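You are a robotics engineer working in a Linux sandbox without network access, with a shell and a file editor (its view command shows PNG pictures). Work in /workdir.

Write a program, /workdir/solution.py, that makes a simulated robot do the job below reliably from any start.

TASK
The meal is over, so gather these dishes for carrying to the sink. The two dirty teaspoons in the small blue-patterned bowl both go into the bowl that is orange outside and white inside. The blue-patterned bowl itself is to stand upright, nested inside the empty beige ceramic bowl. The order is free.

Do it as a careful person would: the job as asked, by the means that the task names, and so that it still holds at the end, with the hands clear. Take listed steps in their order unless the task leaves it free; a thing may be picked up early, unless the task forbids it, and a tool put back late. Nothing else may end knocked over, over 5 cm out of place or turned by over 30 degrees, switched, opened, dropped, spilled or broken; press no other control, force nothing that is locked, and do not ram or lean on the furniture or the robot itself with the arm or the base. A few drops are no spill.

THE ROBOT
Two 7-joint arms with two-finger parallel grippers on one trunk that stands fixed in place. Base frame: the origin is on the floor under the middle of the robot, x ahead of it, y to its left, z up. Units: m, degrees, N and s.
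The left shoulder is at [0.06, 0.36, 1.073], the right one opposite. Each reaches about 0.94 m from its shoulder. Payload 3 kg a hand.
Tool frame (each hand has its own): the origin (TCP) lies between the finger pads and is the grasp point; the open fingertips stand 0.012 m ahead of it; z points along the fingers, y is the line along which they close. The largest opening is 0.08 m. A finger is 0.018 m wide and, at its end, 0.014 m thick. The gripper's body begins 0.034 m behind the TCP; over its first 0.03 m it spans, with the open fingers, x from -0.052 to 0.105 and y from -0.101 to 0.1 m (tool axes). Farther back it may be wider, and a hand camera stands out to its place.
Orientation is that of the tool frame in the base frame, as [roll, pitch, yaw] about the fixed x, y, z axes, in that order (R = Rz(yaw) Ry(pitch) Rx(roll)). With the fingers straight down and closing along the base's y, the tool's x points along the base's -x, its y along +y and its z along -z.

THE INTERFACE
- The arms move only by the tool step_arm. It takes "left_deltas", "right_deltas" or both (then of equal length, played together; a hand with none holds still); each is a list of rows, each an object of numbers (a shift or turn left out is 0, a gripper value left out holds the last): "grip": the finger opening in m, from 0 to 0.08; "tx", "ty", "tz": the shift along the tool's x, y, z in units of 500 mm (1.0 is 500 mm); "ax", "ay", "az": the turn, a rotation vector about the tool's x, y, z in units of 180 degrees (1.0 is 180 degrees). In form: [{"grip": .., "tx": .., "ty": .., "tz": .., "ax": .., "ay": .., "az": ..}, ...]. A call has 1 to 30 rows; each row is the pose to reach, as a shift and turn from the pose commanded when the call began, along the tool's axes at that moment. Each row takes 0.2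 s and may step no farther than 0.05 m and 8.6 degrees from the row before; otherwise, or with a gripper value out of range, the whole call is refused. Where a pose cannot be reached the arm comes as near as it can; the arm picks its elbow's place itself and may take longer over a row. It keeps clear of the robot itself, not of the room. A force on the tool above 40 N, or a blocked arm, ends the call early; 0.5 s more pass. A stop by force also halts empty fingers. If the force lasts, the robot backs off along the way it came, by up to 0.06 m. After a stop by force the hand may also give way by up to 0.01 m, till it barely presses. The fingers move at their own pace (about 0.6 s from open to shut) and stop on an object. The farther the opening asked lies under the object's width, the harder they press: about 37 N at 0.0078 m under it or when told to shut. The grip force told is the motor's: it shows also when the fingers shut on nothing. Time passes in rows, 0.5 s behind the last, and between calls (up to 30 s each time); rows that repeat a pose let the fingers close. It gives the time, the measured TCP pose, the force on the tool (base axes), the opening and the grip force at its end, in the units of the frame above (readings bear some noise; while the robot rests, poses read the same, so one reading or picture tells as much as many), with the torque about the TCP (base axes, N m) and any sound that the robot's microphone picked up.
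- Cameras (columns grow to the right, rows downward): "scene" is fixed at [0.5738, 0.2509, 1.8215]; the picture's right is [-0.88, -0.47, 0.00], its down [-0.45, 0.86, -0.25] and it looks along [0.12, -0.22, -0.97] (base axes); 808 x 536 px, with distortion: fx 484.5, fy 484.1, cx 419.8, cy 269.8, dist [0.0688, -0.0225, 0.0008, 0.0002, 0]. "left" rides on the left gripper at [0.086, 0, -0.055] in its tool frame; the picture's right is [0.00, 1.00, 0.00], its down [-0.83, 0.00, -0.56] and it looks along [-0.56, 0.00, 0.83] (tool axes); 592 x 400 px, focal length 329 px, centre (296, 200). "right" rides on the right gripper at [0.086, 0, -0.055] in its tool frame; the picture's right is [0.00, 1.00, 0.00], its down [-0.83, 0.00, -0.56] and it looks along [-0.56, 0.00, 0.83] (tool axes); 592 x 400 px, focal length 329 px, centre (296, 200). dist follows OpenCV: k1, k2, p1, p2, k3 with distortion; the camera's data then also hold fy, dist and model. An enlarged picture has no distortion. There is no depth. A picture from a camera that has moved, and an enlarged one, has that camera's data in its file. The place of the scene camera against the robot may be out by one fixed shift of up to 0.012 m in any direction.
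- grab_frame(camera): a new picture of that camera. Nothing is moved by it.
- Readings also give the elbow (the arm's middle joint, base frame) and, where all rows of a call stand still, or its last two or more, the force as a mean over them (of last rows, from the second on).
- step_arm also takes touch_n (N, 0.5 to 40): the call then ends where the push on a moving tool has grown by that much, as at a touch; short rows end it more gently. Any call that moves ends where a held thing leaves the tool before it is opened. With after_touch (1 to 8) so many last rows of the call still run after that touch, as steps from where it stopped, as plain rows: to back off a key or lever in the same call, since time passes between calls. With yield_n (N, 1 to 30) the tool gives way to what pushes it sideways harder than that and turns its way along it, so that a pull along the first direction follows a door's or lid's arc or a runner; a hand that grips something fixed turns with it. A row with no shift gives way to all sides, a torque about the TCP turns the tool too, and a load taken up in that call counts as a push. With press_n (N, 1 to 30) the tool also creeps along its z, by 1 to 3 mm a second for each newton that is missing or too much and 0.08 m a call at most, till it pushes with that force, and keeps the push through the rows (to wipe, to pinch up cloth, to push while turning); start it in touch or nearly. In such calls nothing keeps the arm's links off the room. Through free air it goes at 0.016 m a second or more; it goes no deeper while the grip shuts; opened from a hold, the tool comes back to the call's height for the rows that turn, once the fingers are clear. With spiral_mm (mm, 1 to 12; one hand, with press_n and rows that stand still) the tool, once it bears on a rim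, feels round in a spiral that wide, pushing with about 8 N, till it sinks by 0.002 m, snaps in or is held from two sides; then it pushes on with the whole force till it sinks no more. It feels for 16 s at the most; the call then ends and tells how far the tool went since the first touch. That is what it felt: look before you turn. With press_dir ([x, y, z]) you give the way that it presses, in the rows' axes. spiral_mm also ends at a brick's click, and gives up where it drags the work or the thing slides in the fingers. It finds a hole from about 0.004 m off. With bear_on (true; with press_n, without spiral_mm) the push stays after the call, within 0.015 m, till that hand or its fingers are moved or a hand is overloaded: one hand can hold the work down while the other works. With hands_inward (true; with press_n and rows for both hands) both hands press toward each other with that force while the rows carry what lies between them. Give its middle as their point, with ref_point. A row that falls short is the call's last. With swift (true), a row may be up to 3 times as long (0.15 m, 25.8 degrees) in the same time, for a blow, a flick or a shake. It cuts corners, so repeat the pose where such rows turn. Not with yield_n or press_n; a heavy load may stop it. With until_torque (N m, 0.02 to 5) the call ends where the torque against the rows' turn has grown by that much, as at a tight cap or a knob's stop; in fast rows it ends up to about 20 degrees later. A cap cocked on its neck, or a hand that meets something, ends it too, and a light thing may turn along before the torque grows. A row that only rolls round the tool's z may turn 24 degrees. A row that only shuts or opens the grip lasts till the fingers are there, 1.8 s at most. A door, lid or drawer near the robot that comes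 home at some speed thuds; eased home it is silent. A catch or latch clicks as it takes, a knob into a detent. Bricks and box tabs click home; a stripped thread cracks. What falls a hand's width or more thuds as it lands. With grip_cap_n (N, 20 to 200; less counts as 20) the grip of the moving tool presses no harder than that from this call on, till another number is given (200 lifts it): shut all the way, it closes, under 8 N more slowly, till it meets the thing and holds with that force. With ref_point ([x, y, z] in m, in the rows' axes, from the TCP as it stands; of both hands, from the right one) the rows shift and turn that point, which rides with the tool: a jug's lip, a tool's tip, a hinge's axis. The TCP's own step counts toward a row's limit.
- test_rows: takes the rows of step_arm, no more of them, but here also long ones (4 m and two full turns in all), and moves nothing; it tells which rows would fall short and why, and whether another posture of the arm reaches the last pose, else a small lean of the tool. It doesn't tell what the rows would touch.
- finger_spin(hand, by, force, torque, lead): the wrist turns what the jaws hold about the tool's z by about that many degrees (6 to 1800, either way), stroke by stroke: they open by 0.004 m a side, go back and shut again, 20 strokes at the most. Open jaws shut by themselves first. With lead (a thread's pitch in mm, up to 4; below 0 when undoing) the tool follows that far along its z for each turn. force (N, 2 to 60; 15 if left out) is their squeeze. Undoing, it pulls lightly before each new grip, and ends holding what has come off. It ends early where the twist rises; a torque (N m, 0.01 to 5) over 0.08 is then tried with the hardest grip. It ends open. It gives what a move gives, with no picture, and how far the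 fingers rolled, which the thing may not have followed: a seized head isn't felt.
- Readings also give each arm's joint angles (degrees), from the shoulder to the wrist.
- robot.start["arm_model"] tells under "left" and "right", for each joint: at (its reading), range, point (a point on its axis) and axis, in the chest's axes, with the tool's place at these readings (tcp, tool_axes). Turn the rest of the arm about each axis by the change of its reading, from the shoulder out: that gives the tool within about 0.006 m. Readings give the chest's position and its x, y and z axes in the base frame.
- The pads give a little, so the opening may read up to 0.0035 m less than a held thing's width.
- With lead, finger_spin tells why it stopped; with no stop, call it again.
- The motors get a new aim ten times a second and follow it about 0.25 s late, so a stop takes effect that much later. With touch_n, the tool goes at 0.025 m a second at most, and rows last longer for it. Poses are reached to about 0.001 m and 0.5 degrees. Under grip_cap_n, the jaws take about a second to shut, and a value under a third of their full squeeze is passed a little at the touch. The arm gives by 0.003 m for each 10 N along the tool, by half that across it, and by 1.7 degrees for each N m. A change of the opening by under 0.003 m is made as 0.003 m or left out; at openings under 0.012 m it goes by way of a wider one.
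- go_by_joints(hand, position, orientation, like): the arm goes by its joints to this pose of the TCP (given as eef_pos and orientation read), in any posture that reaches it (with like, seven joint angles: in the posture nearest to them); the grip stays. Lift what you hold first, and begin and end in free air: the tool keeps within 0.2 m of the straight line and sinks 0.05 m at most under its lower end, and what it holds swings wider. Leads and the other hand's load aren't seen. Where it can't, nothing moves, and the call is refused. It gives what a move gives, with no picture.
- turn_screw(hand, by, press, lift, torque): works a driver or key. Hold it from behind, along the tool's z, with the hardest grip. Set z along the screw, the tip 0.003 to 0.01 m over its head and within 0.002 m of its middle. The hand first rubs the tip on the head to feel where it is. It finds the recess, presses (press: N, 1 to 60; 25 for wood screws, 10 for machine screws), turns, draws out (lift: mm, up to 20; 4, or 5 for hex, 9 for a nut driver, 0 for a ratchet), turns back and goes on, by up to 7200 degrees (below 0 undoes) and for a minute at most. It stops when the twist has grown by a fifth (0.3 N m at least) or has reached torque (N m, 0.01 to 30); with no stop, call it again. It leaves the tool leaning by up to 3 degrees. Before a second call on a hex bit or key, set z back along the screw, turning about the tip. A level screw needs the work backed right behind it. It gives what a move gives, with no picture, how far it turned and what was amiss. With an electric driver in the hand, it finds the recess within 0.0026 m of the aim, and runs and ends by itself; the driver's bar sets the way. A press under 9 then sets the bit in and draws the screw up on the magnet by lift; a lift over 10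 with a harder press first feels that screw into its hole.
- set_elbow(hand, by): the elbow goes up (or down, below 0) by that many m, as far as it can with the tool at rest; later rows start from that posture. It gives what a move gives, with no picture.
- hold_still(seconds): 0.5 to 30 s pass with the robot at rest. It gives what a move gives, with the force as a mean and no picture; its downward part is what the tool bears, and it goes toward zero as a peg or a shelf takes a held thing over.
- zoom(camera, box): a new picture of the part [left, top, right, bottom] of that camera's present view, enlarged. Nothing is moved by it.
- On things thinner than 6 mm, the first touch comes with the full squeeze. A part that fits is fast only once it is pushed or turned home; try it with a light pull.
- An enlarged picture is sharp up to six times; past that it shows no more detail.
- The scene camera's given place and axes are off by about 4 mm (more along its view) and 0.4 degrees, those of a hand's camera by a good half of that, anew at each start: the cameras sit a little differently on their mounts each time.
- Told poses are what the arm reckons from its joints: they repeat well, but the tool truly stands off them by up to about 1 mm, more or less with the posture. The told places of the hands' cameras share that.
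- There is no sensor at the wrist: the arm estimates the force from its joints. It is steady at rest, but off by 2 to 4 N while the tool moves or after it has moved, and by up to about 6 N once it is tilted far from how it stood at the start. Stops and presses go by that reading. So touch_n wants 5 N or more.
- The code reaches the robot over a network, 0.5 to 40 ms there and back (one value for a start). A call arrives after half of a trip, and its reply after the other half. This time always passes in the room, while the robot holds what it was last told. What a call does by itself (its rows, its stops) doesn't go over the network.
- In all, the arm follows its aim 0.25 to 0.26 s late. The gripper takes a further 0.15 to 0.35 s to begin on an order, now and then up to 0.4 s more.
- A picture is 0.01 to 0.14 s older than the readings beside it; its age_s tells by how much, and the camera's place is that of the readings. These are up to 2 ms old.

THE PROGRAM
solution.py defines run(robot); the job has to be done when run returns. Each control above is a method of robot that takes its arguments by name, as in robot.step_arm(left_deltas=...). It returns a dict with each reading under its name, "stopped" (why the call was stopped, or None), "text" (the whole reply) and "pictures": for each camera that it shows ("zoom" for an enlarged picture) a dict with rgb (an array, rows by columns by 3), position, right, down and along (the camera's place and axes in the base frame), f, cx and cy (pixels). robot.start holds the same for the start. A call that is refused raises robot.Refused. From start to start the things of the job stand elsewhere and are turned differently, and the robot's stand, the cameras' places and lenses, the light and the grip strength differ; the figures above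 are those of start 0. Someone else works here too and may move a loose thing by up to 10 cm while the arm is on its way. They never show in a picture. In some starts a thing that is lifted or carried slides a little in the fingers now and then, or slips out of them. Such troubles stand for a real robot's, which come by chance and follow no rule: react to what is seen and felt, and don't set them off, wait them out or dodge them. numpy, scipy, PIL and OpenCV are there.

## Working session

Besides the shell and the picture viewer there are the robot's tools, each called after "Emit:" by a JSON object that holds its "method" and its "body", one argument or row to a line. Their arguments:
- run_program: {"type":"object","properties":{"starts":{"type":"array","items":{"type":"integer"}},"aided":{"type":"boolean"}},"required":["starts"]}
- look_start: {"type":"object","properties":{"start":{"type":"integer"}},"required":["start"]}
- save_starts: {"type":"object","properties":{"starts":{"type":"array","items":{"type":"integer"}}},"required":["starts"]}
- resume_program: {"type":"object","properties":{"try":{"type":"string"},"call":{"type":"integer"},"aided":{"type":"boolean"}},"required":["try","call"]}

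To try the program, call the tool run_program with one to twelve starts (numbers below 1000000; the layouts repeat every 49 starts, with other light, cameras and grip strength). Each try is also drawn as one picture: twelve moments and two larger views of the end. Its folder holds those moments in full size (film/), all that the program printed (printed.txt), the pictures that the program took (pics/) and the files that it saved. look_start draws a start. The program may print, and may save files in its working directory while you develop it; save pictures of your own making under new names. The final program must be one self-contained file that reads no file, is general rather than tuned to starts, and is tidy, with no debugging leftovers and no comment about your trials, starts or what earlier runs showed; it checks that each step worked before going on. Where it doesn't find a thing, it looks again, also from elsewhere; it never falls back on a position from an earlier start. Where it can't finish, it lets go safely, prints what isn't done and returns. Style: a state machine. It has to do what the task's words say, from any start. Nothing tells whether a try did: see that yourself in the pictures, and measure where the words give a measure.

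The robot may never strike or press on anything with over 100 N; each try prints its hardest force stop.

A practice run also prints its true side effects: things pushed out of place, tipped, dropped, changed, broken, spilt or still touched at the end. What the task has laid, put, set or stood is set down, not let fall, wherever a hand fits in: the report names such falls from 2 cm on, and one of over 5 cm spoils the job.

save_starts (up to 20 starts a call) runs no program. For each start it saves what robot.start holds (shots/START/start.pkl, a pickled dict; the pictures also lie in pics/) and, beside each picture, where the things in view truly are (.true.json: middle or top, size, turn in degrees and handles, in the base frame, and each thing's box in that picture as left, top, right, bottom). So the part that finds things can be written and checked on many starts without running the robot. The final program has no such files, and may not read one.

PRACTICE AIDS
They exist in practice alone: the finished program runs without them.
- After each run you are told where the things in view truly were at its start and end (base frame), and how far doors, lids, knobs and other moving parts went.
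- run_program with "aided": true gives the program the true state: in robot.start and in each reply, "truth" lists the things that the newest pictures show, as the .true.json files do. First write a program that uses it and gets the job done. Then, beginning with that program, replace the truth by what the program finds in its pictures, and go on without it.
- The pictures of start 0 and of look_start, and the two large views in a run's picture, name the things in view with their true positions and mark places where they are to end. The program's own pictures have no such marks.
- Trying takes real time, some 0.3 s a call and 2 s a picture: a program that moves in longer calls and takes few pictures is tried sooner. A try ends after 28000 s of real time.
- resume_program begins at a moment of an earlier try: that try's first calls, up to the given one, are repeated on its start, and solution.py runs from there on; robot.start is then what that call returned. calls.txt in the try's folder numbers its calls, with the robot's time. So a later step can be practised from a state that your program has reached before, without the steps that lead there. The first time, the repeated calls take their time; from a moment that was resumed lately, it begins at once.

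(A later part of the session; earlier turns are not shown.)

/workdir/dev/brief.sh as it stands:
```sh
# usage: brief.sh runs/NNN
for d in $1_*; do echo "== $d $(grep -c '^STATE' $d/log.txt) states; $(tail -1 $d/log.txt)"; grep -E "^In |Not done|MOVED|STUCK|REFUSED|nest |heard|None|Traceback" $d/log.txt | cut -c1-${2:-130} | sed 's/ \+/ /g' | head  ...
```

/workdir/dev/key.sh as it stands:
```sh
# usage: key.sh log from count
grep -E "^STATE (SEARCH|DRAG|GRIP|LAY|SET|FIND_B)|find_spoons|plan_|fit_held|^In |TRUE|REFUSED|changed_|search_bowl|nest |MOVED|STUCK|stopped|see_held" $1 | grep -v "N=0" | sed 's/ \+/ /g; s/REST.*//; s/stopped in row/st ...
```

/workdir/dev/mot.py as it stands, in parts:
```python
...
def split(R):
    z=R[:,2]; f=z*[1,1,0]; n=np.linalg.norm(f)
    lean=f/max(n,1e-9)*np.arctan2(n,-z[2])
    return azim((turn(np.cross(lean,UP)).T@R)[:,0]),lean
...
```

Emit:
{"method": "run_program", "body": {
  "starts": [127,147,148,149,150,151,152,153,154,155,156,157]
}}

```text
start 127: the program ran to its end; ended at 177 s after 132 calls; force stops 0; side effects: none; picture: runs/024_start127/film.png
truly, at the start (base frame, m): dirty teaspoon middle [0.866, -0.092, 0.79], turned -64.0 degrees; orange bowl middle [0.72, -0.256, 0.788], turned -2.0 degrees; dirty teaspoon middle [0.835, -0.091, 0.79], turned -104.0 degrees; blue pattern bowl middle [0.85, -0.06, 0.776], turned -90.0 degrees; cream bowl middle [0.689, 0.179, 0.776], turned -103.0 degrees
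truly, at the end (base frame, m): dirty teaspoon middle [0.698, -0.254, 0.791], turned -127.0 degrees; orange bowl middle [0.72, -0.256, 0.788], turned -3.0 degrees; dirty teaspoon middle [0.718, -0.275, 0.789], turned -151.0 degrees; blue pattern bowl middle [0.689, 0.179, 0.783], turned -132.0 degrees; cream bowl middle [0.687, 0.183, 0.776], turned -103.0 degrees
Done: both teaspoons are in the orange bowl and the blue bowl is nested.
real 331 robot 176.5 pics 60

start 147: the program ran to its end; ended at 174 s after 132 calls; force stops 0; side effects: none; picture: runs/024_start147/film.png
truly, at the start (base frame, m): dirty teaspoon middle [0.816, -0.042, 0.79], turned -64.0 degrees; orange bowl middle [0.654, -0.293, 0.788], turned 95.0 degrees; dirty teaspoon middle [0.785, -0.041, 0.79], turned -104.0 degrees; blue pattern bowl middle [0.8, -0.01, 0.776], turned -90.0 degrees; cream bowl middle [0.72, 0.338, 0.776], turned -45.0 degrees
truly, at the end (base frame, m): dirty teaspoon middle [0.645, -0.314, 0.792], turned -158.0 degrees; orange bowl middle [0.654, -0.293, 0.788], turned 95.0 degrees; dirty teaspoon middle [0.632, -0.286, 0.792], turned -157.0 degrees; blue pattern bowl middle [0.718, 0.337, 0.783], turned -120.0 degrees; cream bowl middle [0.719, 0.342, 0.776], turned -44.0 degrees
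Done: both teaspoons are in the orange bowl and the blue bowl is nested.
real 339 robot 174.1 pics 60

start 148: the program ran to its end; ended at 177 s after 132 calls; force stops 0; side effects: none; picture: runs/024_start148/film.png
truly, at the start (base frame, m): dirty teaspoon middle [0.816, -0.092, 0.79], turned -64.0 degrees; orange bowl middle [0.746, -0.27, 0.788], turned -174.0 degrees; dirty teaspoon middle [0.785, -0.091, 0.79], turned -104.0 degrees; blue pattern bowl middle [0.8, -0.06, 0.776], turned -90.0 degrees; cream bowl middle [0.633, 0.215, 0.776], turned 9.0 degrees; rice crumb middle [0.85, -0.248, 0.753], turned 50.0 degrees; rice crumb middle [0.862, -0.226, 0.753], turned -90.0 degrees; rice crumb middle [0.857, -0.182, 0.753], turned 120.0 degrees
truly, at the end (base frame, m): dirty teaspoon middle [0.723, -0.263, 0.792], turned -148.0 degrees; orange bowl middle [0.746, -0.27, 0.788], turned -174.0 degrees; dirty teaspoon middle [0.739, -0.292, 0.792], turned -151.0 degrees; blue pattern bowl middle [0.631, 0.213, 0.783], turned -140.0 degrees; cream bowl middle [0.633, 0.218, 0.776], turned 10.0 degrees
Done: both teaspoons are in the orange bowl and the blue bowl is nested.
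real 404 robot 176.3 pics 60

start 149: the program ran to its end; ended at 181 s after 132 calls; force stops 0; side effects: none; picture: runs/024_start149/film.png
truly, at the start (base frame, m): dirty teaspoon middle [0.866, -0.042, 0.79], turned -64.0 degrees; orange bowl middle [0.771, -0.305, 0.788], turned 11.0 degrees; dirty teaspoon middle [0.835, -0.041, 0.79], turned -104.0 degrees; blue pattern bowl middle [0.85, -0.01, 0.776], turned -90.0 degrees; cream bowl middle [0.7, 0.255, 0.776], turned 88.0 degrees
truly, at the end (base frame, m): dirty teaspoon middle [0.745, -0.296, 0.797], turned -141.0 degrees; orange bowl middle [0.771, -0.305, 0.788], turned 11.0 degrees; dirty teaspoon middle [0.766, -0.32, 0.786], turned -154.0 degrees; blue pattern bowl middle [0.704, 0.251, 0.783], turned -129.0 degrees; cream bowl middle [0.699, 0.256, 0.776], turned 88.0 degrees
Done: both teaspoons are in the orange bowl and the blue bowl is nested.
real 405 robot 181.1 pics 60

start 150: the program ran to its end; ended at 242 s after 185 calls; force stops 0; side effects: none; picture: runs/024_start150/film.png
truly, at the start (base frame, m): dirty teaspoon middle [0.766, -0.142, 0.79], turned -64.0 degrees; orange bowl middle [0.657, -0.423, 0.788], turned 51.0 degrees; dirty teaspoon middle [0.735, -0.141, 0.79], turned -104.0 degrees; blue pattern bowl middle [0.75, -0.11, 0.776], turned -90.0 degrees; cream bowl middle [0.695, 0.067, 0.776], turned -33.0 degrees
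truly, at the end (base frame, m): dirty teaspoon middle [0.655, -0.417, 0.785], turned -161.0 degrees; orange bowl middle [0.665, -0.418, 0.788], turned 49.0 degrees; dirty teaspoon middle [0.657, -0.441, 0.792], turned -165.0 degrees; blue pattern bowl middle [0.693, 0.067, 0.783], turned -45.0 degrees; cream bowl middle [0.689, 0.064, 0.776], turned -34.0 degrees
In GRIP_SPOON, the held thing slipped out of the fingers.
In LAY_SPOON, the held thing slipped out of the fingers.
Done: both teaspoons are in the orange bowl and the blue bowl is nested.
real 527 robot 242.0 pics 84

start 151: the program ran to its end; ended at 167 s after 132 calls; force stops 0; side effects: none; picture: runs/024_start151/film.png
truly, at the start (base frame, m): dirty teaspoon middle [0.766, -0.142, 0.79], turned -64.0 degrees; orange bowl middle [0.615, -0.374, 0.788], turned 99.0 degrees; dirty teaspoon middle [0.735, -0.141, 0.79], turned -104.0 degrees; blue pattern bowl middle [0.75, -0.11, 0.776], turned -90.0 degrees; cream bowl middle [0.652, 0.202, 0.776], turned -52.0 degrees
truly, at the end (base frame, m): dirty teaspoon middle [0.59, -0.367, 0.793], turned -143.0 degrees; orange bowl middle [0.615, -0.374, 0.788], turned 99.0 degrees; dirty teaspoon middle [0.603, -0.39, 0.792], turned -164.0 degrees; blue pattern bowl middle [0.647, 0.201, 0.783], turned -130.0 degrees; cream bowl middle [0.649, 0.207, 0.776], turned -53.0 degrees
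Done: both teaspoons are in the orange bowl and the blue bowl is nested.
real 286 robot 167.1 pics 60

start 152: the program ran to its end; ended at 207 s after 160 calls; force stops 0; side effects: none; picture: runs/024_start152/film.png
truly, at the start (base frame, m): dirty teaspoon middle [0.816, -0.092, 0.79], turned -64.0 degrees; orange bowl middle [0.662, -0.42, 0.788], turned 174.0 degrees; dirty teaspoon middle [0.785, -0.091, 0.79], turned -104.0 degrees; blue pattern bowl middle [0.8, -0.06, 0.776], turned -90.0 degrees; cream bowl middle [0.678, 0.241, 0.776], turned -12.0 degrees
truly, at the end (base frame, m): dirty teaspoon middle [0.648, -0.441, 0.793], turned -162.0 degrees; orange bowl middle [0.662, -0.42, 0.788], turned 174.0 degrees; dirty teaspoon middle [0.64, -0.408, 0.792], turned -161.0 degrees; blue pattern bowl middle [0.678, 0.241, 0.783], turned -52.0 degrees; cream bowl middle [0.675, 0.237, 0.776], turned -12.0 degrees
In SET_BOWL, the held thing slipped out of the fingers.
Done: both teaspoons are in the orange bowl and the blue bowl is nested.
real 457 robot 206.6 pics 73

start 153: the program ran to its end; ended at 177 s after 133 calls; force stops 0; side effects: none; picture: runs/024_start153/film.png
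truly, at the start (base frame, m): dirty teaspoon middle [0.766, -0.092, 0.79], turned -64.0 degrees; orange bowl middle [0.712, -0.392, 0.788], turned -105.0 degrees; dirty teaspoon middle [0.735, -0.091, 0.79], turned -104.0 degrees; blue pattern bowl middle [0.75, -0.06, 0.776], turned -90.0 degrees; cream bowl middle [0.59, 0.326, 0.776], turned -23.0 degrees
truly, at the end (base frame, m): dirty teaspoon middle [0.703, -0.41, 0.792], turned -179.0 degrees; orange bowl middle [0.714, -0.392, 0.788], turned -105.0 degrees; dirty teaspoon middle [0.691, -0.384, 0.792], turned -157.0 degrees; blue pattern bowl middle [0.589, 0.32, 0.783], turned -136.0 degrees; cream bowl middle [0.59, 0.327, 0.776], turned -23.0 degrees
Done: both teaspoons are in the orange bowl and the blue bowl is nested.
real 430 robot 176.9 pics 60

start 154: the program ran to its end; ended at 205 s after 150 calls; force stops 0; side effects: none; picture: runs/024_start154/film.png
truly, at the start (base frame, m): dirty teaspoon middle [0.816, -0.142, 0.79], turned -64.0 degrees; orange bowl middle [0.696, -0.429, 0.788], turned -161.0 degrees; dirty teaspoon middle [0.785, -0.141, 0.79], turned -104.0 degrees; blue pattern bowl middle [0.8, -0.11, 0.776], turned -90.0 degrees; cream bowl middle [0.629, 0.124, 0.776], turned -150.0 degrees
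truly, at the end (base frame, m): dirty teaspoon middle [0.673, -0.42, 0.792], turned -158.0 degrees; orange bowl middle [0.696, -0.429, 0.788], turned -161.0 degrees; dirty teaspoon middle [0.688, -0.448, 0.792], turned -161.0 degrees; blue pattern bowl middle [0.627, 0.126, 0.783], turned -142.0 degrees; cream bowl middle [0.63, 0.129, 0.776], turned -147.0 degrees
Done: both teaspoons are in the orange bowl and the blue bowl is nested.
real 476 robot 204.3 pics 68

start 155: the program ran to its end; ended at 181 s after 132 calls; force stops 0; side effects: none; picture: runs/024_start155/film.png
truly, at the start (base frame, m): dirty teaspoon middle [0.866, -0.092, 0.79], turned -64.0 degrees; orange bowl middle [0.768, -0.358, 0.788], turned -40.0 degrees; dirty teaspoon middle [0.835, -0.091, 0.79], turned -104.0 degrees; blue pattern bowl middle [0.85, -0.06, 0.776], turned -90.0 degrees; cream bowl middle [0.799, 0.326, 0.776], turned 59.0 degrees
truly, at the end (base frame, m): dirty teaspoon middle [0.744, -0.345, 0.792], turned -147.0 degrees; orange bowl middle [0.768, -0.358, 0.788], turned -40.0 degrees; dirty teaspoon middle [0.76, -0.38, 0.792], turned -152.0 degrees; blue pattern bowl middle [0.797, 0.324, 0.783], turned -102.0 degrees; cream bowl middle [0.794, 0.329, 0.776], turned 59.0 degrees
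Done: both teaspoons are in the orange bowl and the blue bowl is nested.
real 332 robot 181.0 pics 60

start 156: the program ran to its end; ended at 179 s after 132 calls; force stops 0; side effects: none; picture: runs/024_start156/film.png
truly, at the start (base frame, m): dirty teaspoon middle [0.766, -0.092, 0.79], turned -64.0 degrees; orange bowl middle [0.637, -0.419, 0.788], turned -9.0 degrees; dirty teaspoon middle [0.735, -0.091, 0.79], turned -104.0 degrees; blue pattern bowl middle [0.75, -0.06, 0.776], turned -90.0 degrees; cream bowl middle [0.695, 0.295, 0.776], turned 26.0 degrees; rice crumb middle [0.812, -0.226, 0.753], turned -90.0 degrees; dish rag middle [0.919, 0.264, 0.753], its own corners [[0.82, 0.37, 0.754], [0.902, 0.122, 0.754], [1.012, 0.159, 0.755], [0.934, 0.404, 0.753]], 99% lying open
truly, at the end (base frame, m): dirty teaspoon middle [0.617, -0.41, 0.792], turned -162.0 degrees; orange bowl middle [0.637, -0.419, 0.788], turned -9.0 degrees; dirty teaspoon middle [0.629, -0.441, 0.792], turned -163.0 degrees; blue pattern bowl middle [0.694, 0.294, 0.783], turned -124.0 degrees; cream bowl middle [0.694, 0.299, 0.776], turned 28.0 degrees
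Done: both teaspoons are in the orange bowl and the blue bowl is nested.
real 404 robot 178.6 pics 60

start 157: the program ran to its end; ended at 172 s after 132 calls; force stops 0; side effects: none; picture: runs/024_start157/film.png
truly, at the start (base frame, m): dirty teaspoon middle [0.766, -0.092, 0.79], turned -64.0 degrees; orange bowl middle [0.667, -0.303, 0.788], turned -37.0 degrees; dirty teaspoon middle [0.735, -0.091, 0.79], turned -104.0 degrees; blue pattern bowl middle [0.75, -0.06, 0.776], turned -90.0 degrees; cream bowl middle [0.584, 0.227, 0.776], turned 165.0 degrees; rice crumb middle [0.8, -0.248, 0.753], turned 50.0 degrees; rice crumb middle [0.812, -0.226, 0.753], turned -90.0 degrees; rice crumb middle [0.807, -0.182, 0.753], turned 120.0 degrees; rice crumb middle [0.84, -0.202, 0.753], turned -20.0 degrees; rice crumb middle [0.872, -0.214, 0.753], turned -170.0 degrees
truly, at the end (base frame, m): dirty teaspoon middle [0.644, -0.295, 0.792], turned -157.0 degrees; orange bowl middle [0.667, -0.303, 0.788], turned -37.0 degrees; dirty teaspoon middle [0.659, -0.324, 0.792], turned -158.0 degrees; blue pattern bowl middle [0.582, 0.228, 0.783], turned -142.0 degrees; cream bowl middle [0.583, 0.232, 0.776], turned 165.0 degrees
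Done: both teaspoons are in the orange bowl and the blue bowl is nested.
real 395 robot 172.0 pics 60
```

```bash
cd /workdir && cp -r src src_v024 && sh dev/key.sh runs/024_start150/log.txt 1 40; echo; sh dev/key.sh runs/024_start152/log.txt 10 40; echo; sh dev/brief.sh runs/024 | head -60
```

```text
 [10] find_spoons 4.8s N=2 [0.53 0.58] [ 0.7383 -0.1442 0.7941] [-105. 23. -1.] | [0.41 0.64] [ 0.7687 -0.144 0.7927] [-65. 26. -11.] 
STATE GRIP_SPOON
 [10] plan_spoon_grasp 0.6s [ 0.7278 -0.1844 0.8114] hd -105 lean [ 0. 0. -0.] open 0.036
STATE LAY_SPOON
 [16] fit_held_spoon 2.5s ('0.68 pitch 24 (exp 22) [ 0.0473 -0.0002] roll 0', '')
 [16] plan_laying 0.7s [ 0.6226 -0.4572 0.8407] hd -162 lean [-18. -6. -0.]
 [22] find_spoons 6.6s N=1 [0.51 0.74] [ 0.6511 -0.4514 0.7931] [-162. 30. 11.] 
 [26] find_spoons 13.8s N=1 [0.52 0.66] [ 0.7694 -0.1452 0.7932] [-64. 27. 2.] 
STATE GRIP_SPOON
 [26] plan_spoon_grasp 1.5s [ 0.7868 -0.1815 0.8134] hd -64 lean [ 0. 0. -0.] open 0.036
 c64 step right t81.4 [0.7863, -0.1825, 0.8634] [12, 50, 2, 74, -2, 57, -101] F [0.5, -0.5, 1.0] w 0.0 stop 5 (right hand): the held thing left the tool
In GRIP_SPOON, the held thing slipped out of the fingers.
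 [34] find_spoons 14.2s N=1 [0.49 0.74] [ 0.6514 -0.4512 0.794 ] [-162. 31. 8.] 
 [38] find_spoons 15.7s N=1 [0.52 0.67] [ 0.7662 -0.1448 0.7927] [-66. 27. -13.] 
STATE GRIP_SPOON
 [38] plan_spoon_grasp 1.6s [ 0.7822 -0.1815 0.8133] hd -66 lean [ 10. -22. -0.] open 0.036
STATE LAY_SPOON
 c91 step right t120.6 [0.7809, -0.1817, 0.8693] [18, 48, 1, 78, -30, 56, -77] F [1.1, 3.1, 1.3] w 0.0 stop 1 (right hand): the held thing left the tool
In LAY_SPOON, the held thing slipped out of the fingers.
 [46] find_spoons 18.7s N=1 [0.53 0.73] [ 0.651 -0.451 0.7936] [-162. 30. 8.] 
 [50] find_spoons 16.1s N=1 [0.52 0.7 ] [ 0.7666 -0.1451 0.792 ] [-70. 27. -5.] 
STATE GRIP_SPOON
 [50] plan_spoon_grasp 0.5s [ 0.7827 -0.1905 0.8163] hd -70 lean [-4. 11. -0.] open 0.036
STATE LAY_SPOON
 [56] fit_held_spoon 1.0s ('0.42 pitch 38 (exp 39) [ 0.051 -0.0015] roll 0', '')
 [56] plan_laying 0.3s [ 0.6108 -0.4256 0.8443] hd -162 lean [-5. -2. -0.]
 [62] find_spoons 4.4s N=2 [0.59 0.68] [ 0.6557 -0.4222 0.7861] [-161. 25. -0.] | [0.58 0.72] [ 0.658 -0.4454 0.7929] [-166. 31. 8.] 
 nest 0.30 [-22. -3. 10.] 19
STATE FIND_BOWL
STATE GRIP_BOWL
 [70] plan_bowl_grasp 0.1s [ 0.6965 -0.0873 0.792 ] hd 71 lean [15. -5. -0.] open 0.035
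STATE SET_BOWL
 [74] see_held_bowl tilt 0.9 seen 15.1 err [ -0. 0. -26.] m 0.41 0.39
 [74] plan_setting 0.0s [0.6432 0.0491 0.7984] hd 111 lean [16. 6. -0.]
 [76] see_held_bowl tilt 0.1 seen 0.6 err [ 0. -0. -26.] m 0.33 0.35
 [76] plan_setting 0.0s [0.6431 0.0492 0.7984] hd 111 lean [16. 6. -0.]
 c171 step left t228.2 [0.6439, 0.0495, 0.8003] [44, 40, -16, 109, -10, 23, -27] F [1.9, 1.0, -0.7] w 0.0028 stop 7 (left hand): the force on the tool changed by as much as was asked; the c 
 nest 0.91 [3. 2. 9.] 1

 [26] plan_spoon_grasp 1.8s [ 0.8325 -0.1289 0.8109] hd -63 lean [ 3. 2. -0.] open 0.036
STATE LAY_SPOON
 [32] fit_held_spoon 1.0s ('0.67 pitch 29 (exp 27) [ 0.0423 -0.0041] roll 0', '')
 [32] plan_laying 0.4s [ 0.6242 -0.4503 0.8314] hd -161 lean [-8. -3. -0.]
 [38] find_spoons 3.2s N=2 [0.49 0.75] [ 0.6475 -0.4409 0.7923] [-162. 31. 4.] | [0.56 0.65] [ 0.6394 -0.408 0.7923] [-161. 32. -5.] 
 nest 0.40 [-22. -4. 21.] 27
STATE FIND_BOWL
STATE GRIP_BOWL
 [46] plan_bowl_grasp 0.1s [ 0.7523 -0.0292 0.792 ] hd 61 lean [14. -8. -0.] open 0.035
STATE SET_BOWL
 [50] see_held_bowl tilt 1.2 seen 1.5 err [ -0. 0. -26.] m 0.50 0.50
 [50] plan_setting 0.0s [0.6584 0.2899 0.7984] hd 21 lean [ 6. -16. -0.]
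 c111 step left t149.6 [0.7206, 0.0813, 0.8623] [14, 39, 10, 100, 0, 28, -113] F [0.3, 0.1, 0.0] w 0.0 stop 7 (left hand): the held thing left the tool
In SET_BOWL, the held thing slipped out of the fingers.
 nest 0.32 [-18. 3. 16.] 15
STATE FIND_BOWL
STATE GRIP_BOWL
 [59] plan_bowl_grasp 0.1s [0.6786 0.0428 0.792 ] hd 95 lean [16. 1. -0.] open 0.035
STATE SET_BOWL
 [63] see_held_bowl tilt 1.2 seen 17.8 err [ -1. 0. -26.] m 0.39 0.40
 [63] plan_setting 0.0s [0.6403 0.205 0.7984] hd 135 lean [12. 12. -0.]
 [65] see_held_bowl tilt 0.3 seen 1.1 err [ 0. -0. -26.] m 0.35 0.35
 [65] plan_setting 0.0s [0.64 0.2053 0.7984] hd 135 lean [12. 12. -0.]
 c146 step left t193.0 [0.6406, 0.2059, 0.8004] [32, 33, -16, 120, -18, 21, -9] F [0.0, 0.4, 0.5] w 0.0041 stop 7 (left hand): the force on the tool changed by as much as was asked; the c 
 nest 0.85 [3. 4. 9.] 1

== runs/024_start127 17 states; real 331 robot 176.5 pics 60
 nest 0.30 [-18. -1. 13.] 14
 nest 0.88 [ 1. -4. 9.] 1
== runs/024_start147 17 states; real 339 robot 174.1 pics 60
 nest 0.36 [ -7. -20. 21.] 24
 nest 0.88 [ 0. -5. 9.] 1
== runs/024_start148 17 states; real 404 robot 176.3 pics 60
 nest 0.36 [-22. 1. 18.] 25
 nest 0.85 [-1. -5. 9.] 1
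== runs/024_start149 17 states; real 405 robot 181.1 pics 60
 nest 0.41 [-24. -5. 23.] 31
 nest 0.84 [ 5. -5. 9.] 1
== runs/024_start150 28 states; real 527 robot 242.0 pics 84
In GRIP_SPOON, the held thing slipped out of the fingers.
In LAY_SPOON, the held thing slipped out of the fingers.
 nest 0.30 [-22. -3. 10.] 19
 nest 0.91 [3. 2. 9.] 1
== runs/024_start151 17 states; real 286 robot 167.1 pics 60
 nest 0.38 [-21. -4. 21.] 26
 nest 0.86 [-2. -6. 9.] 0
== runs/024_start152 23 states; real 457 robot 206.6 pics 73
 nest 0.40 [-22. -4. 21.] 27
In SET_BOWL, the held thing slipped out of the fingers.
 nest 0.32 [-18. 3. 16.] 15
 nest 0.85 [3. 4. 9.] 1
== runs/024_start153 17 states; real 430 robot 176.9 pics 60
 nest 0.34 [-19. -7. 22.] 21
 nest 0.87 [-1. -7. 9.] 1
== runs/024_start154 19 states; real 476 robot 204.3 pics 68
 nest 0.38 [-23. -4. 21.] 29
 [47] has_moved blue MOVED [ 0.7826 -0.1021 0.803 ] m 0.08 0.67 0.17 0.09
 nest 0.87 [-3. -4. 9.] 0
== runs/024_start155 17 states; real 332 robot 181.0 pics 60
 nest 0.37 [-19. -6. 23.] 22
 nest 0.83 [ 3. -5. 9.] 1
== runs/024_start156 17 states; real 404 robot 178.6 pics 60
 nest 0.36 [-18. -7. 23.] 21
 nest 0.86 [-1. -5. 9.] 1
== runs/024_start157 17 states; real 395 robot 172.0 pics 60
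 nest 0.39 [-23. -2. 19.] 27
 nest 0.88 [-1. -3. 10.] 1
```

View /workdir/runs/024_start150/film.png

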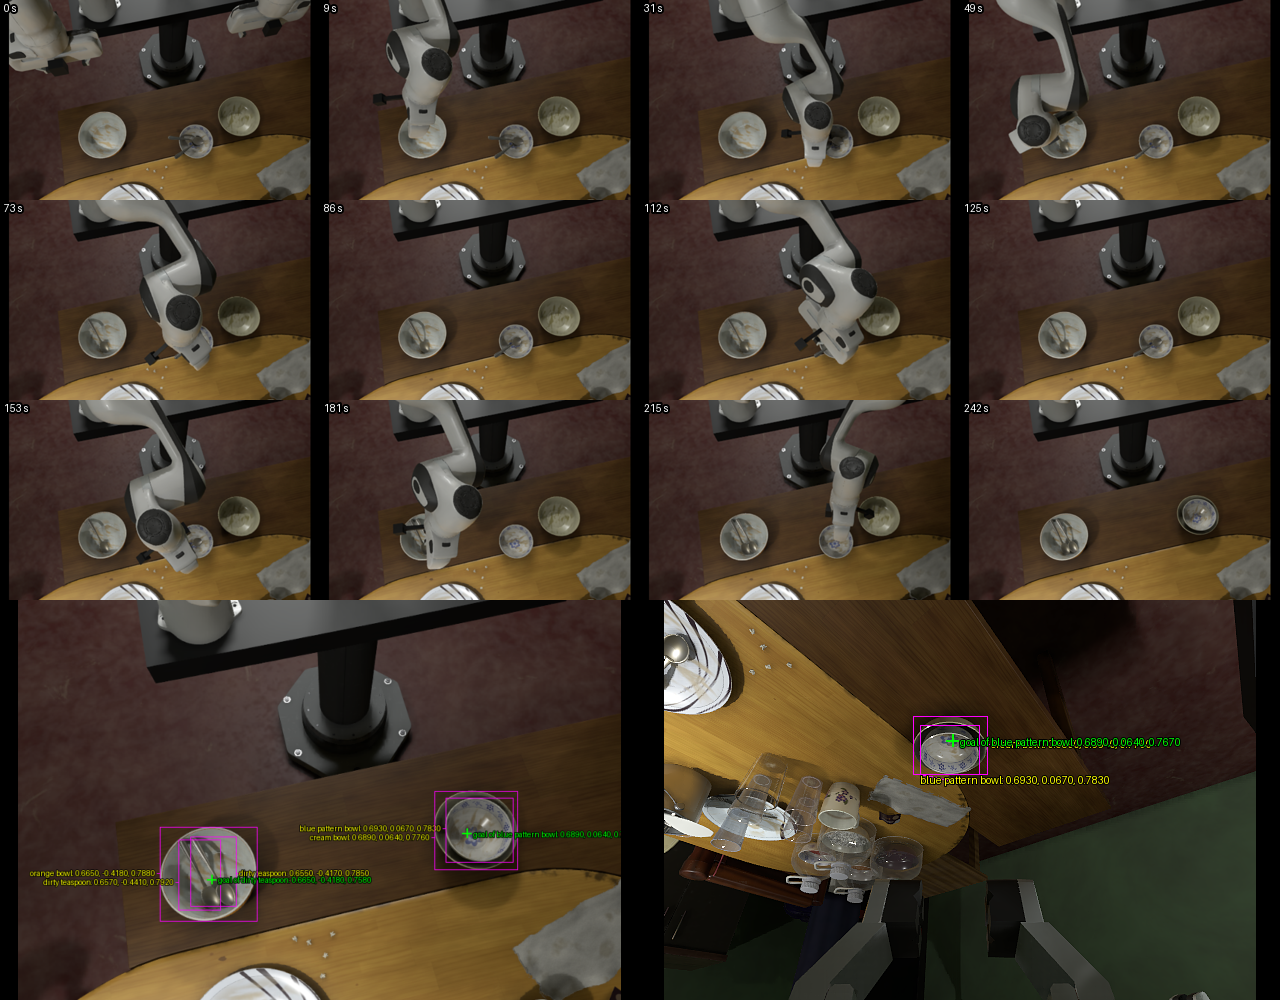

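Emit:
{"method": "run_program", "body": {
  "starts": [158,159,160,161,162,163,164,165,166,167,168,169]
}}

```text
start 158: the program ran to its end; ended at 176 s after 132 calls; force stops 0; side effects: none; picture: runs/025_start158/film.png
truly, at the start (base frame, m): dirty teaspoon middle [0.866, -0.142, 0.79], turned -64.0 degrees; orange bowl middle [0.711, -0.415, 0.788], turned 84.0 degrees; dirty teaspoon middle [0.835, -0.141, 0.79], turned -104.0 degrees; blue pattern bowl middle [0.85, -0.11, 0.776], turned -90.0 degrees; cream bowl middle [0.718, 0.06, 0.776], turned 87.0 degrees
truly, at the end (base frame, m): dirty teaspoon middle [0.693, -0.409, 0.789], turned -144.0 degrees; orange bowl middle [0.711, -0.415, 0.788], turned 84.0 degrees; dirty teaspoon middle [0.706, -0.433, 0.787], turned -159.0 degrees; blue pattern bowl middle [0.724, 0.06, 0.783], turned -62.0 degrees; cream bowl middle [0.717, 0.059, 0.776], turned 86.0 degrees
Done: both teaspoons are in the orange bowl and the blue bowl is nested.
real 313 robot 175.9 pics 60

start 159: the program ran to its end; ended at 172 s after 132 calls; force stops 0; side effects: none; picture: runs/025_start159/film.png
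truly, at the start (base frame, m): dirty teaspoon middle [0.816, -0.092, 0.79], turned -64.0 degrees; orange bowl middle [0.751, -0.386, 0.788], turned 71.0 degrees; dirty teaspoon middle [0.785, -0.091, 0.79], turned -104.0 degrees; blue pattern bowl middle [0.8, -0.06, 0.776], turned -90.0 degrees; cream bowl middle [0.672, 0.134, 0.776], turned 98.0 degrees
truly, at the end (base frame, m): dirty teaspoon middle [0.726, -0.381, 0.792], turned -133.0 degrees; orange bowl middle [0.751, -0.386, 0.788], turned 71.0 degrees; dirty teaspoon middle [0.746, -0.4, 0.788], turned -156.0 degrees; blue pattern bowl middle [0.672, 0.135, 0.783], turned -38.0 degrees; cream bowl middle [0.668, 0.132, 0.776], turned 99.0 degrees
Done: both teaspoons are in the orange bowl and the blue bowl is nested.
real 335 robot 171.8 pics 60

start 160: the program ran to its end; ended at 175 s after 132 calls; force stops 0; side effects: none; picture: runs/025_start160/film.png
truly, at the start (base frame, m): dirty teaspoon middle [0.816, -0.142, 0.79], turned -64.0 degrees; orange bowl middle [0.642, -0.446, 0.788], turned 169.0 degrees; dirty teaspoon middle [0.785, -0.141, 0.79], turned -104.0 degrees; blue pattern bowl middle [0.8, -0.11, 0.776], turned -90.0 degrees; cream bowl middle [0.695, 0.192, 0.776], turned 136.0 degrees
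truly, at the end (base frame, m): dirty teaspoon middle [0.621, -0.436, 0.792], turned -163.0 degrees; orange bowl middle [0.642, -0.446, 0.788], turned 169.0 degrees; dirty teaspoon middle [0.633, -0.466, 0.792], turned -165.0 degrees; blue pattern bowl middle [0.695, 0.184, 0.783], turned -124.0 degrees; cream bowl middle [0.695, 0.192, 0.776], turned 137.0 degrees
Done: both teaspoons are in the orange bowl and the blue bowl is nested.
real 309 robot 175.0 pics 60

start 161: the program ran to its end; ended at 190 s after 146 calls; force stops 0; side effects: none; picture: runs/025_start161/film.png
truly, at the start (base frame, m): dirty teaspoon middle [0.816, -0.042, 0.79], turned -64.0 degrees; orange bowl middle [0.617, -0.152, 0.788], turned 178.0 degrees; dirty teaspoon middle [0.785, -0.041, 0.79], turned -104.0 degrees; blue pattern bowl middle [0.8, -0.01, 0.776], turned -90.0 degrees; cream bowl middle [0.729, 0.248, 0.776], turned 38.0 degrees; rice crumb middle [0.85, -0.198, 0.753], turned 50.0 degrees; rice crumb middle [0.862, -0.176, 0.753], turned -90.0 degrees; rice crumb middle [0.857, -0.132, 0.753], turned 120.0 degrees
truly, at the end (base frame, m): dirty teaspoon middle [0.595, -0.144, 0.792], turned -153.0 degrees; orange bowl middle [0.617, -0.152, 0.788], turned 178.0 degrees; dirty teaspoon middle [0.611, -0.176, 0.792], turned -155.0 degrees; blue pattern bowl middle [0.734, 0.247, 0.783], turned -122.0 degrees; cream bowl middle [0.727, 0.25, 0.776], turned 38.0 degrees
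Done: both teaspoons are in the orange bowl and the blue bowl is nested.
real 353 robot 190.2 pics 66

start 162: the program ran to its end; ended at 212 s after 158 calls; force stops 0; side effects: none; picture: runs/025_start162/film.png
truly, at the start (base frame, m): dirty teaspoon middle [0.766, -0.092, 0.79], turned -64.0 degrees; orange bowl middle [0.592, -0.3, 0.788], turned 77.0 degrees; dirty teaspoon middle [0.735, -0.091, 0.79], turned -104.0 degrees; blue pattern bowl middle [0.75, -0.06, 0.776], turned -90.0 degrees; cream bowl middle [0.571, 0.253, 0.776], turned -86.0 degrees
truly, at the end (base frame, m): dirty teaspoon middle [0.569, -0.306, 0.792], turned -122.0 degrees; orange bowl middle [0.592, -0.3, 0.788], turned 77.0 degrees; dirty teaspoon middle [0.584, -0.311, 0.785], turned -161.0 degrees; blue pattern bowl middle [0.571, 0.251, 0.783], turned -133.0 degrees; cream bowl middle [0.571, 0.256, 0.776], turned -85.0 degrees
In GRIP_SPOON, the held thing slipped out of the fingers.
Done: both teaspoons are in the orange bowl and the blue bowl is nested.
real 380 robot 211.5 pics 72

start 163: the program ran to its end; ended at 177 s after 133 calls; force stops 0; side effects: none; picture: runs/025_start163/film.png
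truly, at the start (base frame, m): dirty teaspoon middle [0.766, -0.142, 0.79], turned -64.0 degrees; orange bowl middle [0.59, -0.302, 0.788], turned -85.0 degrees; dirty teaspoon middle [0.735, -0.141, 0.79], turned -104.0 degrees; blue pattern bowl middle [0.75, -0.11, 0.776], turned -90.0 degrees; cream bowl middle [0.713, 0.318, 0.776], turned 77.0 degrees; rice crumb middle [0.8, -0.298, 0.753], turned 50.0 degrees
truly, at the end (base frame, m): dirty teaspoon middle [0.572, -0.291, 0.792], turned -164.0 degrees; orange bowl middle [0.59, -0.302, 0.788], turned -85.0 degrees; dirty teaspoon middle [0.577, -0.324, 0.792], turned -167.0 degrees; blue pattern bowl middle [0.713, 0.316, 0.783], turned -117.0 degrees; cream bowl middle [0.712, 0.321, 0.776], turned 79.0 degrees
Done: both teaspoons are in the orange bowl and the blue bowl is nested.
real 322 robot 176.7 pics 60

start 164: the program ran to its end; ended at 175 s after 132 calls; force stops 0; side effects: none; picture: runs/025_start164/film.png
truly, at the start (base frame, m): dirty teaspoon middle [0.866, -0.092, 0.79], turned -64.0 degrees; orange bowl middle [0.688, -0.207, 0.788], turned -97.0 degrees; dirty teaspoon middle [0.835, -0.091, 0.79], turned -104.0 degrees; blue pattern bowl middle [0.85, -0.06, 0.776], turned -90.0 degrees; cream bowl middle [0.74, 0.277, 0.776], turned -137.0 degrees
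truly, at the end (base frame, m): dirty teaspoon middle [0.665, -0.206, 0.792], turned -127.0 degrees; orange bowl middle [0.689, -0.206, 0.788], turned -97.0 degrees; dirty teaspoon middle [0.692, -0.225, 0.788], turned -136.0 degrees; blue pattern bowl middle [0.742, 0.273, 0.783], turned -122.0 degrees; cream bowl middle [0.739, 0.279, 0.776], turned -137.0 degrees
Done: both teaspoons are in the orange bowl and the blue bowl is nested.
real 323 robot 174.6 pics 60

start 165: the program ran to its end; ended at 194 s after 144 calls; force stops 0; side effects: none; picture: runs/025_start165/film.png
truly, at the start (base frame, m): dirty teaspoon middle [0.816, -0.092, 0.79], turned -64.0 degrees; orange bowl middle [0.658, -0.286, 0.788], turned 126.0 degrees; dirty teaspoon middle [0.785, -0.091, 0.79], turned -104.0 degrees; blue pattern bowl middle [0.8, -0.06, 0.776], turned -90.0 degrees; cream bowl middle [0.63, 0.078, 0.776], turned -75.0 degrees; rice crumb middle [0.85, -0.248, 0.753], turned 50.0 degrees
truly, at the end (base frame, m): dirty teaspoon middle [0.636, -0.278, 0.792], turned -154.0 degrees; orange bowl middle [0.658, -0.286, 0.788], turned 126.0 degrees; dirty teaspoon middle [0.651, -0.309, 0.792], turned -159.0 degrees; blue pattern bowl middle [0.631, 0.072, 0.783], turned -60.0 degrees; cream bowl middle [0.625, 0.074, 0.776], turned -76.0 degrees
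Done: both teaspoons are in the orange bowl and the blue bowl is nested.
real 351 robot 193.6 pics 65

start 166: the program ran to its end; ended at 171 s after 132 calls; force stops 0; side effects: none; picture: runs/025_start166/film.png
truly, at the start (base frame, m): dirty teaspoon middle [0.766, -0.042, 0.79], turned -64.0 degrees; orange bowl middle [0.585, -0.403, 0.788], turned 53.0 degrees; dirty teaspoon middle [0.735, -0.041, 0.79], turned -104.0 degrees; blue pattern bowl middle [0.75, -0.01, 0.776], turned -90.0 degrees; cream bowl middle [0.612, 0.237, 0.776], turned 87.0 degrees; rice crumb middle [0.812, -0.176, 0.753], turned -90.0 degrees
truly, at the end (base frame, m): dirty teaspoon middle [0.566, -0.394, 0.792], turned -166.0 degrees; orange bowl middle [0.585, -0.403, 0.788], turned 53.0 degrees; dirty teaspoon middle [0.577, -0.422, 0.789], turned -169.0 degrees; blue pattern bowl middle [0.615, 0.231, 0.783], turned -152.0 degrees; cream bowl middle [0.612, 0.237, 0.776], turned 87.0 degrees
Done: both teaspoons are in the orange bowl and the blue bowl is nested.
real 299 robot 170.6 pics 60

start 167: the program ran to its end; ended at 178 s after 132 calls; force stops 0; side effects: none; picture: runs/025_start167/film.png
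truly, at the start (base frame, m): dirty teaspoon middle [0.866, -0.142, 0.79], turned -64.0 degrees; orange bowl middle [0.785, -0.43, 0.788], turned -102.0 degrees; dirty teaspoon middle [0.835, -0.141, 0.79], turned -104.0 degrees; blue pattern bowl middle [0.85, -0.11, 0.776], turned -90.0 degrees; cream bowl middle [0.7, 0.224, 0.776], turned 151.0 degrees
truly, at the end (base frame, m): dirty teaspoon middle [0.764, -0.429, 0.792], turned -132.0 degrees; orange bowl middle [0.785, -0.43, 0.788], turned -102.0 degrees; dirty teaspoon middle [0.781, -0.452, 0.792], turned -152.0 degrees; blue pattern bowl middle [0.699, 0.219, 0.783], turned -124.0 degrees; cream bowl middle [0.7, 0.226, 0.776], turned 152.0 degrees
Done: both teaspoons are in the orange bowl and the blue bowl is nested.
real 310 robot 177.8 pics 60

start 168: the program ran to its end; ended at 168 s after 132 calls; force stops 0; side effects: none; picture: runs/025_start168/film.png
truly, at the start (base frame, m): dirty teaspoon middle [0.766, -0.092, 0.79], turned -64.0 degrees; orange bowl middle [0.579, -0.396, 0.788], turned 87.0 degrees; dirty teaspoon middle [0.735, -0.091, 0.79], turned -104.0 degrees; blue pattern bowl middle [0.75, -0.06, 0.776], turned -90.0 degrees; cream bowl middle [0.605, 0.238, 0.776], turned -155.0 degrees
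truly, at the end (base frame, m): dirty teaspoon middle [0.563, -0.382, 0.791], turned -167.0 degrees; orange bowl middle [0.579, -0.396, 0.788], turned 87.0 degrees; dirty teaspoon middle [0.566, -0.415, 0.792], turned -169.0 degrees; blue pattern bowl middle [0.603, 0.239, 0.783], turned -145.0 degrees; cream bowl middle [0.605, 0.243, 0.776], turned -154.0 degrees
Done: both teaspoons are in the orange bowl and the blue bowl is nested.
real 312 robot 167.7 pics 60

start 169: the program ran to its end; ended at 212 s after 158 calls; force stops 0; side effects: none; picture: runs/025_start169/film.png
truly, at the start (base frame, m): dirty teaspoon middle [0.766, -0.092, 0.79], turned -64.0 degrees; orange bowl middle [0.594, -0.451, 0.788], turned -99.0 degrees; dirty teaspoon middle [0.735, -0.091, 0.79], turned -104.0 degrees; blue pattern bowl middle [0.75, -0.06, 0.776], turned -90.0 degrees; cream bowl middle [0.621, 0.302, 0.776], turned 75.0 degrees; rice crumb middle [0.8, -0.248, 0.753], turned 50.0 degrees
truly, at the end (base frame, m): dirty teaspoon middle [0.571, -0.445, 0.792], turned -149.0 degrees; orange bowl middle [0.594, -0.451, 0.788], turned -99.0 degrees; dirty teaspoon middle [0.586, -0.466, 0.788], turned -168.0 degrees; blue pattern bowl middle [0.624, 0.291, 0.785], turned -122.0 degrees; cream bowl middle [0.622, 0.299, 0.776], turned 75.0 degrees
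In GRIP_SPOON, the held thing slipped out of the fingers.
Done: both teaspoons are in the orange bowl and the blue bowl is nested.
real 367 robot 211.8 pics 72
```

```bash
cd /workdir && for d in runs/025_*; do echo $d $(grep ' nest ' $d/log.txt | tail -1) $(grep -E 'MOVED' $d/log.txt | cut -c1-70); done; grep -A40 "STATE SET_BOWL" runs/025_start169/log.txt | cut -c1-200 | head -24
```

```text
runs/025_start158 nest 0.87 [7. 1. 9.] 1
runs/025_start159 nest 0.81 [ 4. 3. 10.] 0
runs/025_start160 nest 0.82 [ 0. -8. 10.] 1
runs/025_start161 nest 0.88 [ 6. -3. 9.] 1 [48] has_moved blue MOVED [0.8361 0.0254 0.803 ] m 0.06 0.36 0.28
runs/025_start162 nest 0.85 [ 0. -5. 9.] 1
runs/025_start163 nest 0.87 [ 1. -5. 9.] 1
runs/025_start164 nest 0.82 [ 3. -5. 9.] 1
runs/025_start165 nest 0.92 [ 6. -2. 9.] 1 [47] has_moved blue MOVED [ 0.7379 -0.0588 0.803 ] m 0.10 0.46 0.
runs/025_start166 nest 0.86 [ 3. -7. 9.] 1
runs/025_start167 nest 0.83 [-1. -7. 9.] 1
runs/025_start168 nest 0.89 [-3. -5. 9.] 0
runs/025_start169 nest 0.87 [ 2. -7. 11.] 4
STATE SET_BOWL
    [62] see_held_bowl tilt 2.1 seen 2.1 err [  0.   1. -26.] m 0.45 0.56
    [62] plan_setting 0.0s [0.5974 0.3446 0.7984] hd 29 lean [  6. -15.  -0.]
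  c137 step left t191.0 [0.5971, 0.3436, 0.8611] [-29, 19, 28, 134, 16, 25, -168] F [0.8, -0.5, -0.4] w 0.0033  
    [63] has_moved cream no m 0.38
    [64] see_held_bowl tilt 1.5 seen 1.5 err [  0.   1. -26.] m 0.52 0.79
    [64] plan_setting 0.0s [0.5975 0.3446 0.7984] hd 29 lean [  6. -17.  -0.]
  c140 step left t192.2 [0.5981, 0.3455, 0.8621] [-31, 20, 29, 133, 18, 26, -169] F [0.1, -0.2, -0.8] w 0.0033  
    [65] has_moved cream no m 0.37
  c142 step left t194.7 [0.5978, 0.3442, 0.8186] [-27, 26, 26, 132, 18, 21, -171] F [-0.4, -0.9, 0.3] w 0.0033  
    [66] has_moved cream no m 0.52
  c144 step left t196.2 [0.5984, 0.3456, 0.8126] [-27, 27, 26, 132, 18, 20, -171] F [-0.6, 1.7, 1.5] w 0.0033 stopped in row 4 (left hand): the force on the tool changed by as much as was asked; the c
  c145 step left t197.4 [0.5987, 0.3427, 0.812] [-26, 27, 25, 132, 17, 20, -170] F [0.1, 1.2, 0.5] w 0.0135  
  c146 step left t198.2 [0.5987, 0.3428, 0.812] [-26, 27, 25, 132, 17, 20, -170] F [0.2, 1.3, 0.5] w 0.0135  
  c147 step left t199.7 [0.5928, 0.3599, 0.8696] [-30, 17, 28, 134, 19, 28, -171] F [0.0, -0.9, -0.8] w 0.0135  
STATE CHECK_NEST
  c148 step left t201.0 [0.573, 0.3596, 0.9598] [-33, 2, 30, 136, 25, 40, -173] F [0.7, -0.3, 0.2] w 0.0135  
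  c149 go_b left t204.3 [0.5879, 0.3103, 0.9786] [7, 6, 6, 126, -32, 55, -63] F [-1.3, 1.7, 1.3] w 0.0135  
  c151 go_b left t206.3 [0.6613, 0.2459, 0.9766] [16, 20, 2, 107, -32, 63, -61] F [-0.9, 1.3, 0.1] w 0.0135  
  c153 go_b left t207.5 [0.5764, 0.2074, 0.9711] [22, 13, 4, 119, -37, 68, -50] F [0.6, 0.8, 0.3] w 0.0135  
    [70] inspect cream [0.623  0.2969 0.801 ] dz -2 bias [ -6. -10.   0.] m 0.78 0.07 0.14 0.84 0.61
    nest 0.87 [ 2. -7. 11.] 4
STATE FINAL_CHECK
  c156 go_b left t211.8 [0.4406, 0.2322, 1.2468] [14, -38, 0, 134, 13, 69, -42] F [-0.9, 0.0, 1.4] w 0.0135  
```

```bash
cd /workdir && cat > dev/t27.py <<'EOF'
import re,glob,sys
import numpy as np
lay=[];st=[]
for f in sorted(glob.glob('runs/0[12][0-9]_start*/log.txt')):
    if int(f[5:8]) not in (16,17,18,20,21,24,25): continue
    L=open(f).read().split('\n'); goal=None; state=None; last=None
    for l in L:
        if l.startswith('STATE'): state=l.split()[1]
        m=re.search(r'plan_(laying|setting) \S+ \[([^\]]*)\]',l)
        if m: goal=np.array(m.group(2).split(),float); kind=m.group(1); last=None; w0=None
        m=re.search(r'c\d+ step \w+ t\S+ \[([^\]]*)\].* F \[([^\]]*)\] w (\S+)(.*)',l)
        if m and goal is not None and state in('LAY_SPOON','SET_BOWL'):
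            p=np.array(m.group(1).split(','),float); w=float(m.group(3))
            if last is not None and w>last[1]+0.004:
                (lay if kind=='laying' else st).append((round((last[0][2]-goal[2])*1000,1),'stop' in last[2],last[3],f[5:-8])); goal=None
            last=(p,w,m.group(4),m.group(2))
for name,a in(('lay',lay),('set',st)):
    print(name,len(a),'stops',sum(x[1] for x in a),np.percentile([x[0] for x in a],[0,10,50,90,100]))
    for x in sorted(a,reverse=True)[:7]: print('  ',x)
EOF
python3 dev/t27.py
```

```text
lay 167 stops 0 [-1.4 -0.7  0.   0.6  1.3]
   (np.float64(1.3), False, '-0.6, -0.8, 2.1', '020_start102')
   (np.float64(1.2), False, '-1.4, -1.7, 0.9', '016_start58')
   (np.float64(1.2), False, '-0.7, 1.6, 2.4', '024_start153')
   (np.float64(1.0), False, '-0.7, -1.2, 0.2', '020_start112')
   (np.float64(0.9), False, '0.8, 1.5, -0.8', '021_start119')
   (np.float64(0.9), False, '-0.5, 1.1, 1.1', '020_start113')
   (np.float64(0.8), False, '0.4, -1.6, 0.7', '016_start53')
set 84 stops 84 [-0.2   0.5   1.6   3.97 14.2 ]
   (np.float64(14.2), True, '-0.6, 1.7, 1.5', '025_start169')
   (np.float64(10.5), True, '-1.1, -0.5, -1.0', '021_start118')
   (np.float64(10.0), True, '0.4, 1.0, 0.1', '020_start111')
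   (np.float64(9.1), True, '1.1, -0.4, 0.4', '025_start166')
   (np.float64(6.9), True, '0.6, -0.9, 1.8', '021_start120')
   (np.float64(5.7), True, '-0.4, 1.7, -2.9', '016_start60')
   (np.float64(5.5), True, '-0.9, -0.3, -1.3', '017_start70')
```

```bash
cd /workdir && for d in 021_start118 020_start111 025_start166 021_start120 016_start60; do echo $d; grep -A14 "STATE SET_BOWL" runs/$d/log.txt | grep -E "plan_setting|stopped|TRUE" | tail -3 | cut -c1-150;  grep ' nest ' runs/$d/log.txt | tail -1; grep 'inspect cream' runs/$d/log.txt | cut -c1-100; done
```

```text
021_start118
    [52] plan_setting 0.0s [0.6708 0.2677 0.7984] hd 30 lean [  7. -15.  -0.]
   TRUE-MOVE blue [0.697, 0.217, 0.838] 0
   TRUE-MOVE blue [0.697, 0.216, 0.792] 0
    nest 0.84 [-1. -8.  9.] 1
    [42] inspect cream [0.6963 0.2229 0.801 ] err 4 dz -2 bias [-4.  4.  0.] m 0.82 0.09 0.12 0.89 0
    [58] inspect cream [0.696  0.2225 0.801 ] err 4 dz -1 bias [-4.  4.  0.] m 0.82 0.09 0.14 0.86 0
020_start111
   TRUE-MOVE blue [0.696, 0.187, 0.837] 1
    [60] plan_setting 0.0s [0.6733 0.2396 0.7984] hd 23 lean [  7. -15.  -0.]
   TRUE-MOVE blue [0.695, 0.186, 0.792] 1
    nest 0.86 [ 0. -6. 10.] 1
    [42] inspect cream [0.6935 0.1922 0.801 ] err 2 dz -5 bias [-2.  5.  0.] m 0.44 0.12 0.11 0.88 0
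    [66] inspect cream [0.693  0.1927 0.801 ] err 1 dz -5 bias [-3.  5.  0.] m 0.43 0.12 0.07 0.86 0
025_start166
    [50] plan_setting 0.1s [0.5979 0.2871 0.7984] hd 17 lean [  5. -16.  -0.]
    [52] plan_setting 0.0s [0.5982 0.2871 0.7984] hd 16 lean [  5. -16.  -0.]
  c118 step left t155.9 [0.5986, 0.2873, 0.8075] [-31, 30, 34, 132, -1, 18, -164] F [1.1, -0.4, 0.4] w 0.0048 stopped in row 5 (left hand): the force 
    nest 0.86 [ 3. -7.  9.] 1
    [42] inspect cream [0.6127 0.2377 0.801 ] dz -2 bias [2. 8. 0.] m 0.72 0.11 0.17 0.88 0.57
    [58] inspect cream [0.6126 0.2379 0.801 ] dz -2 bias [0. 8. 0.] m 0.78 0.11 0.14 0.86 0.55
021_start120
    [52] plan_setting 0.0s [0.6032 0.351  0.7984] hd 19 lean [  4. -16.  -0.]
   TRUE-MOVE blue [0.62, 0.298, 0.796] 0
  c118 step left t154.3 [0.6036, 0.3516, 0.8053] [-29, 29, 27, 130, 11, 22, -177] F [0.6, -0.9, 1.8] w 0.0038 stopped in row 5 (left hand): the force 
    nest 0.86 [-0. -5.  9.] 1
    [42] inspect cream [0.62   0.3023 0.801 ] err 1 dz -1 bias [-3.  2.  0.] m 0.85 0.15 0.09 0.89 0
    [58] inspect cream [0.619 0.304 0.801] err 1 dz -1 bias [-3.  2.  0.] m 0.86 0.08 0.13 0.85 0.85
016_start60
    [75] plan_setting 0.0s [0.6669 0.0507 0.7984] hd 104 lean [16.  4. -0.]
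   TRUE-MOVE blue [0.721, 0.068, 0.798] 1
  c169 step left t236.2 [0.6669, 0.0507, 0.8041] [38, 41, -11, 105, -13, 22, -34] F [-0.4, 1.7, -2.9] w 0.004 stopped in row 6 (left hand): the force 
    nest 0.85 [4. 7. 9.] 1
    [65] inspect cream [0.7169 0.0634 0.801 ] err 4 dz 0 bias [-1.  6.  0.] m 0.94 0.11 0.16 0.91 0.
    [81] inspect cream [0.7152 0.0636 0.801 ] err 4 dz 1 bias [-1.  7.  0.] m 0.90 0.13 0.09 0.81 0.
```

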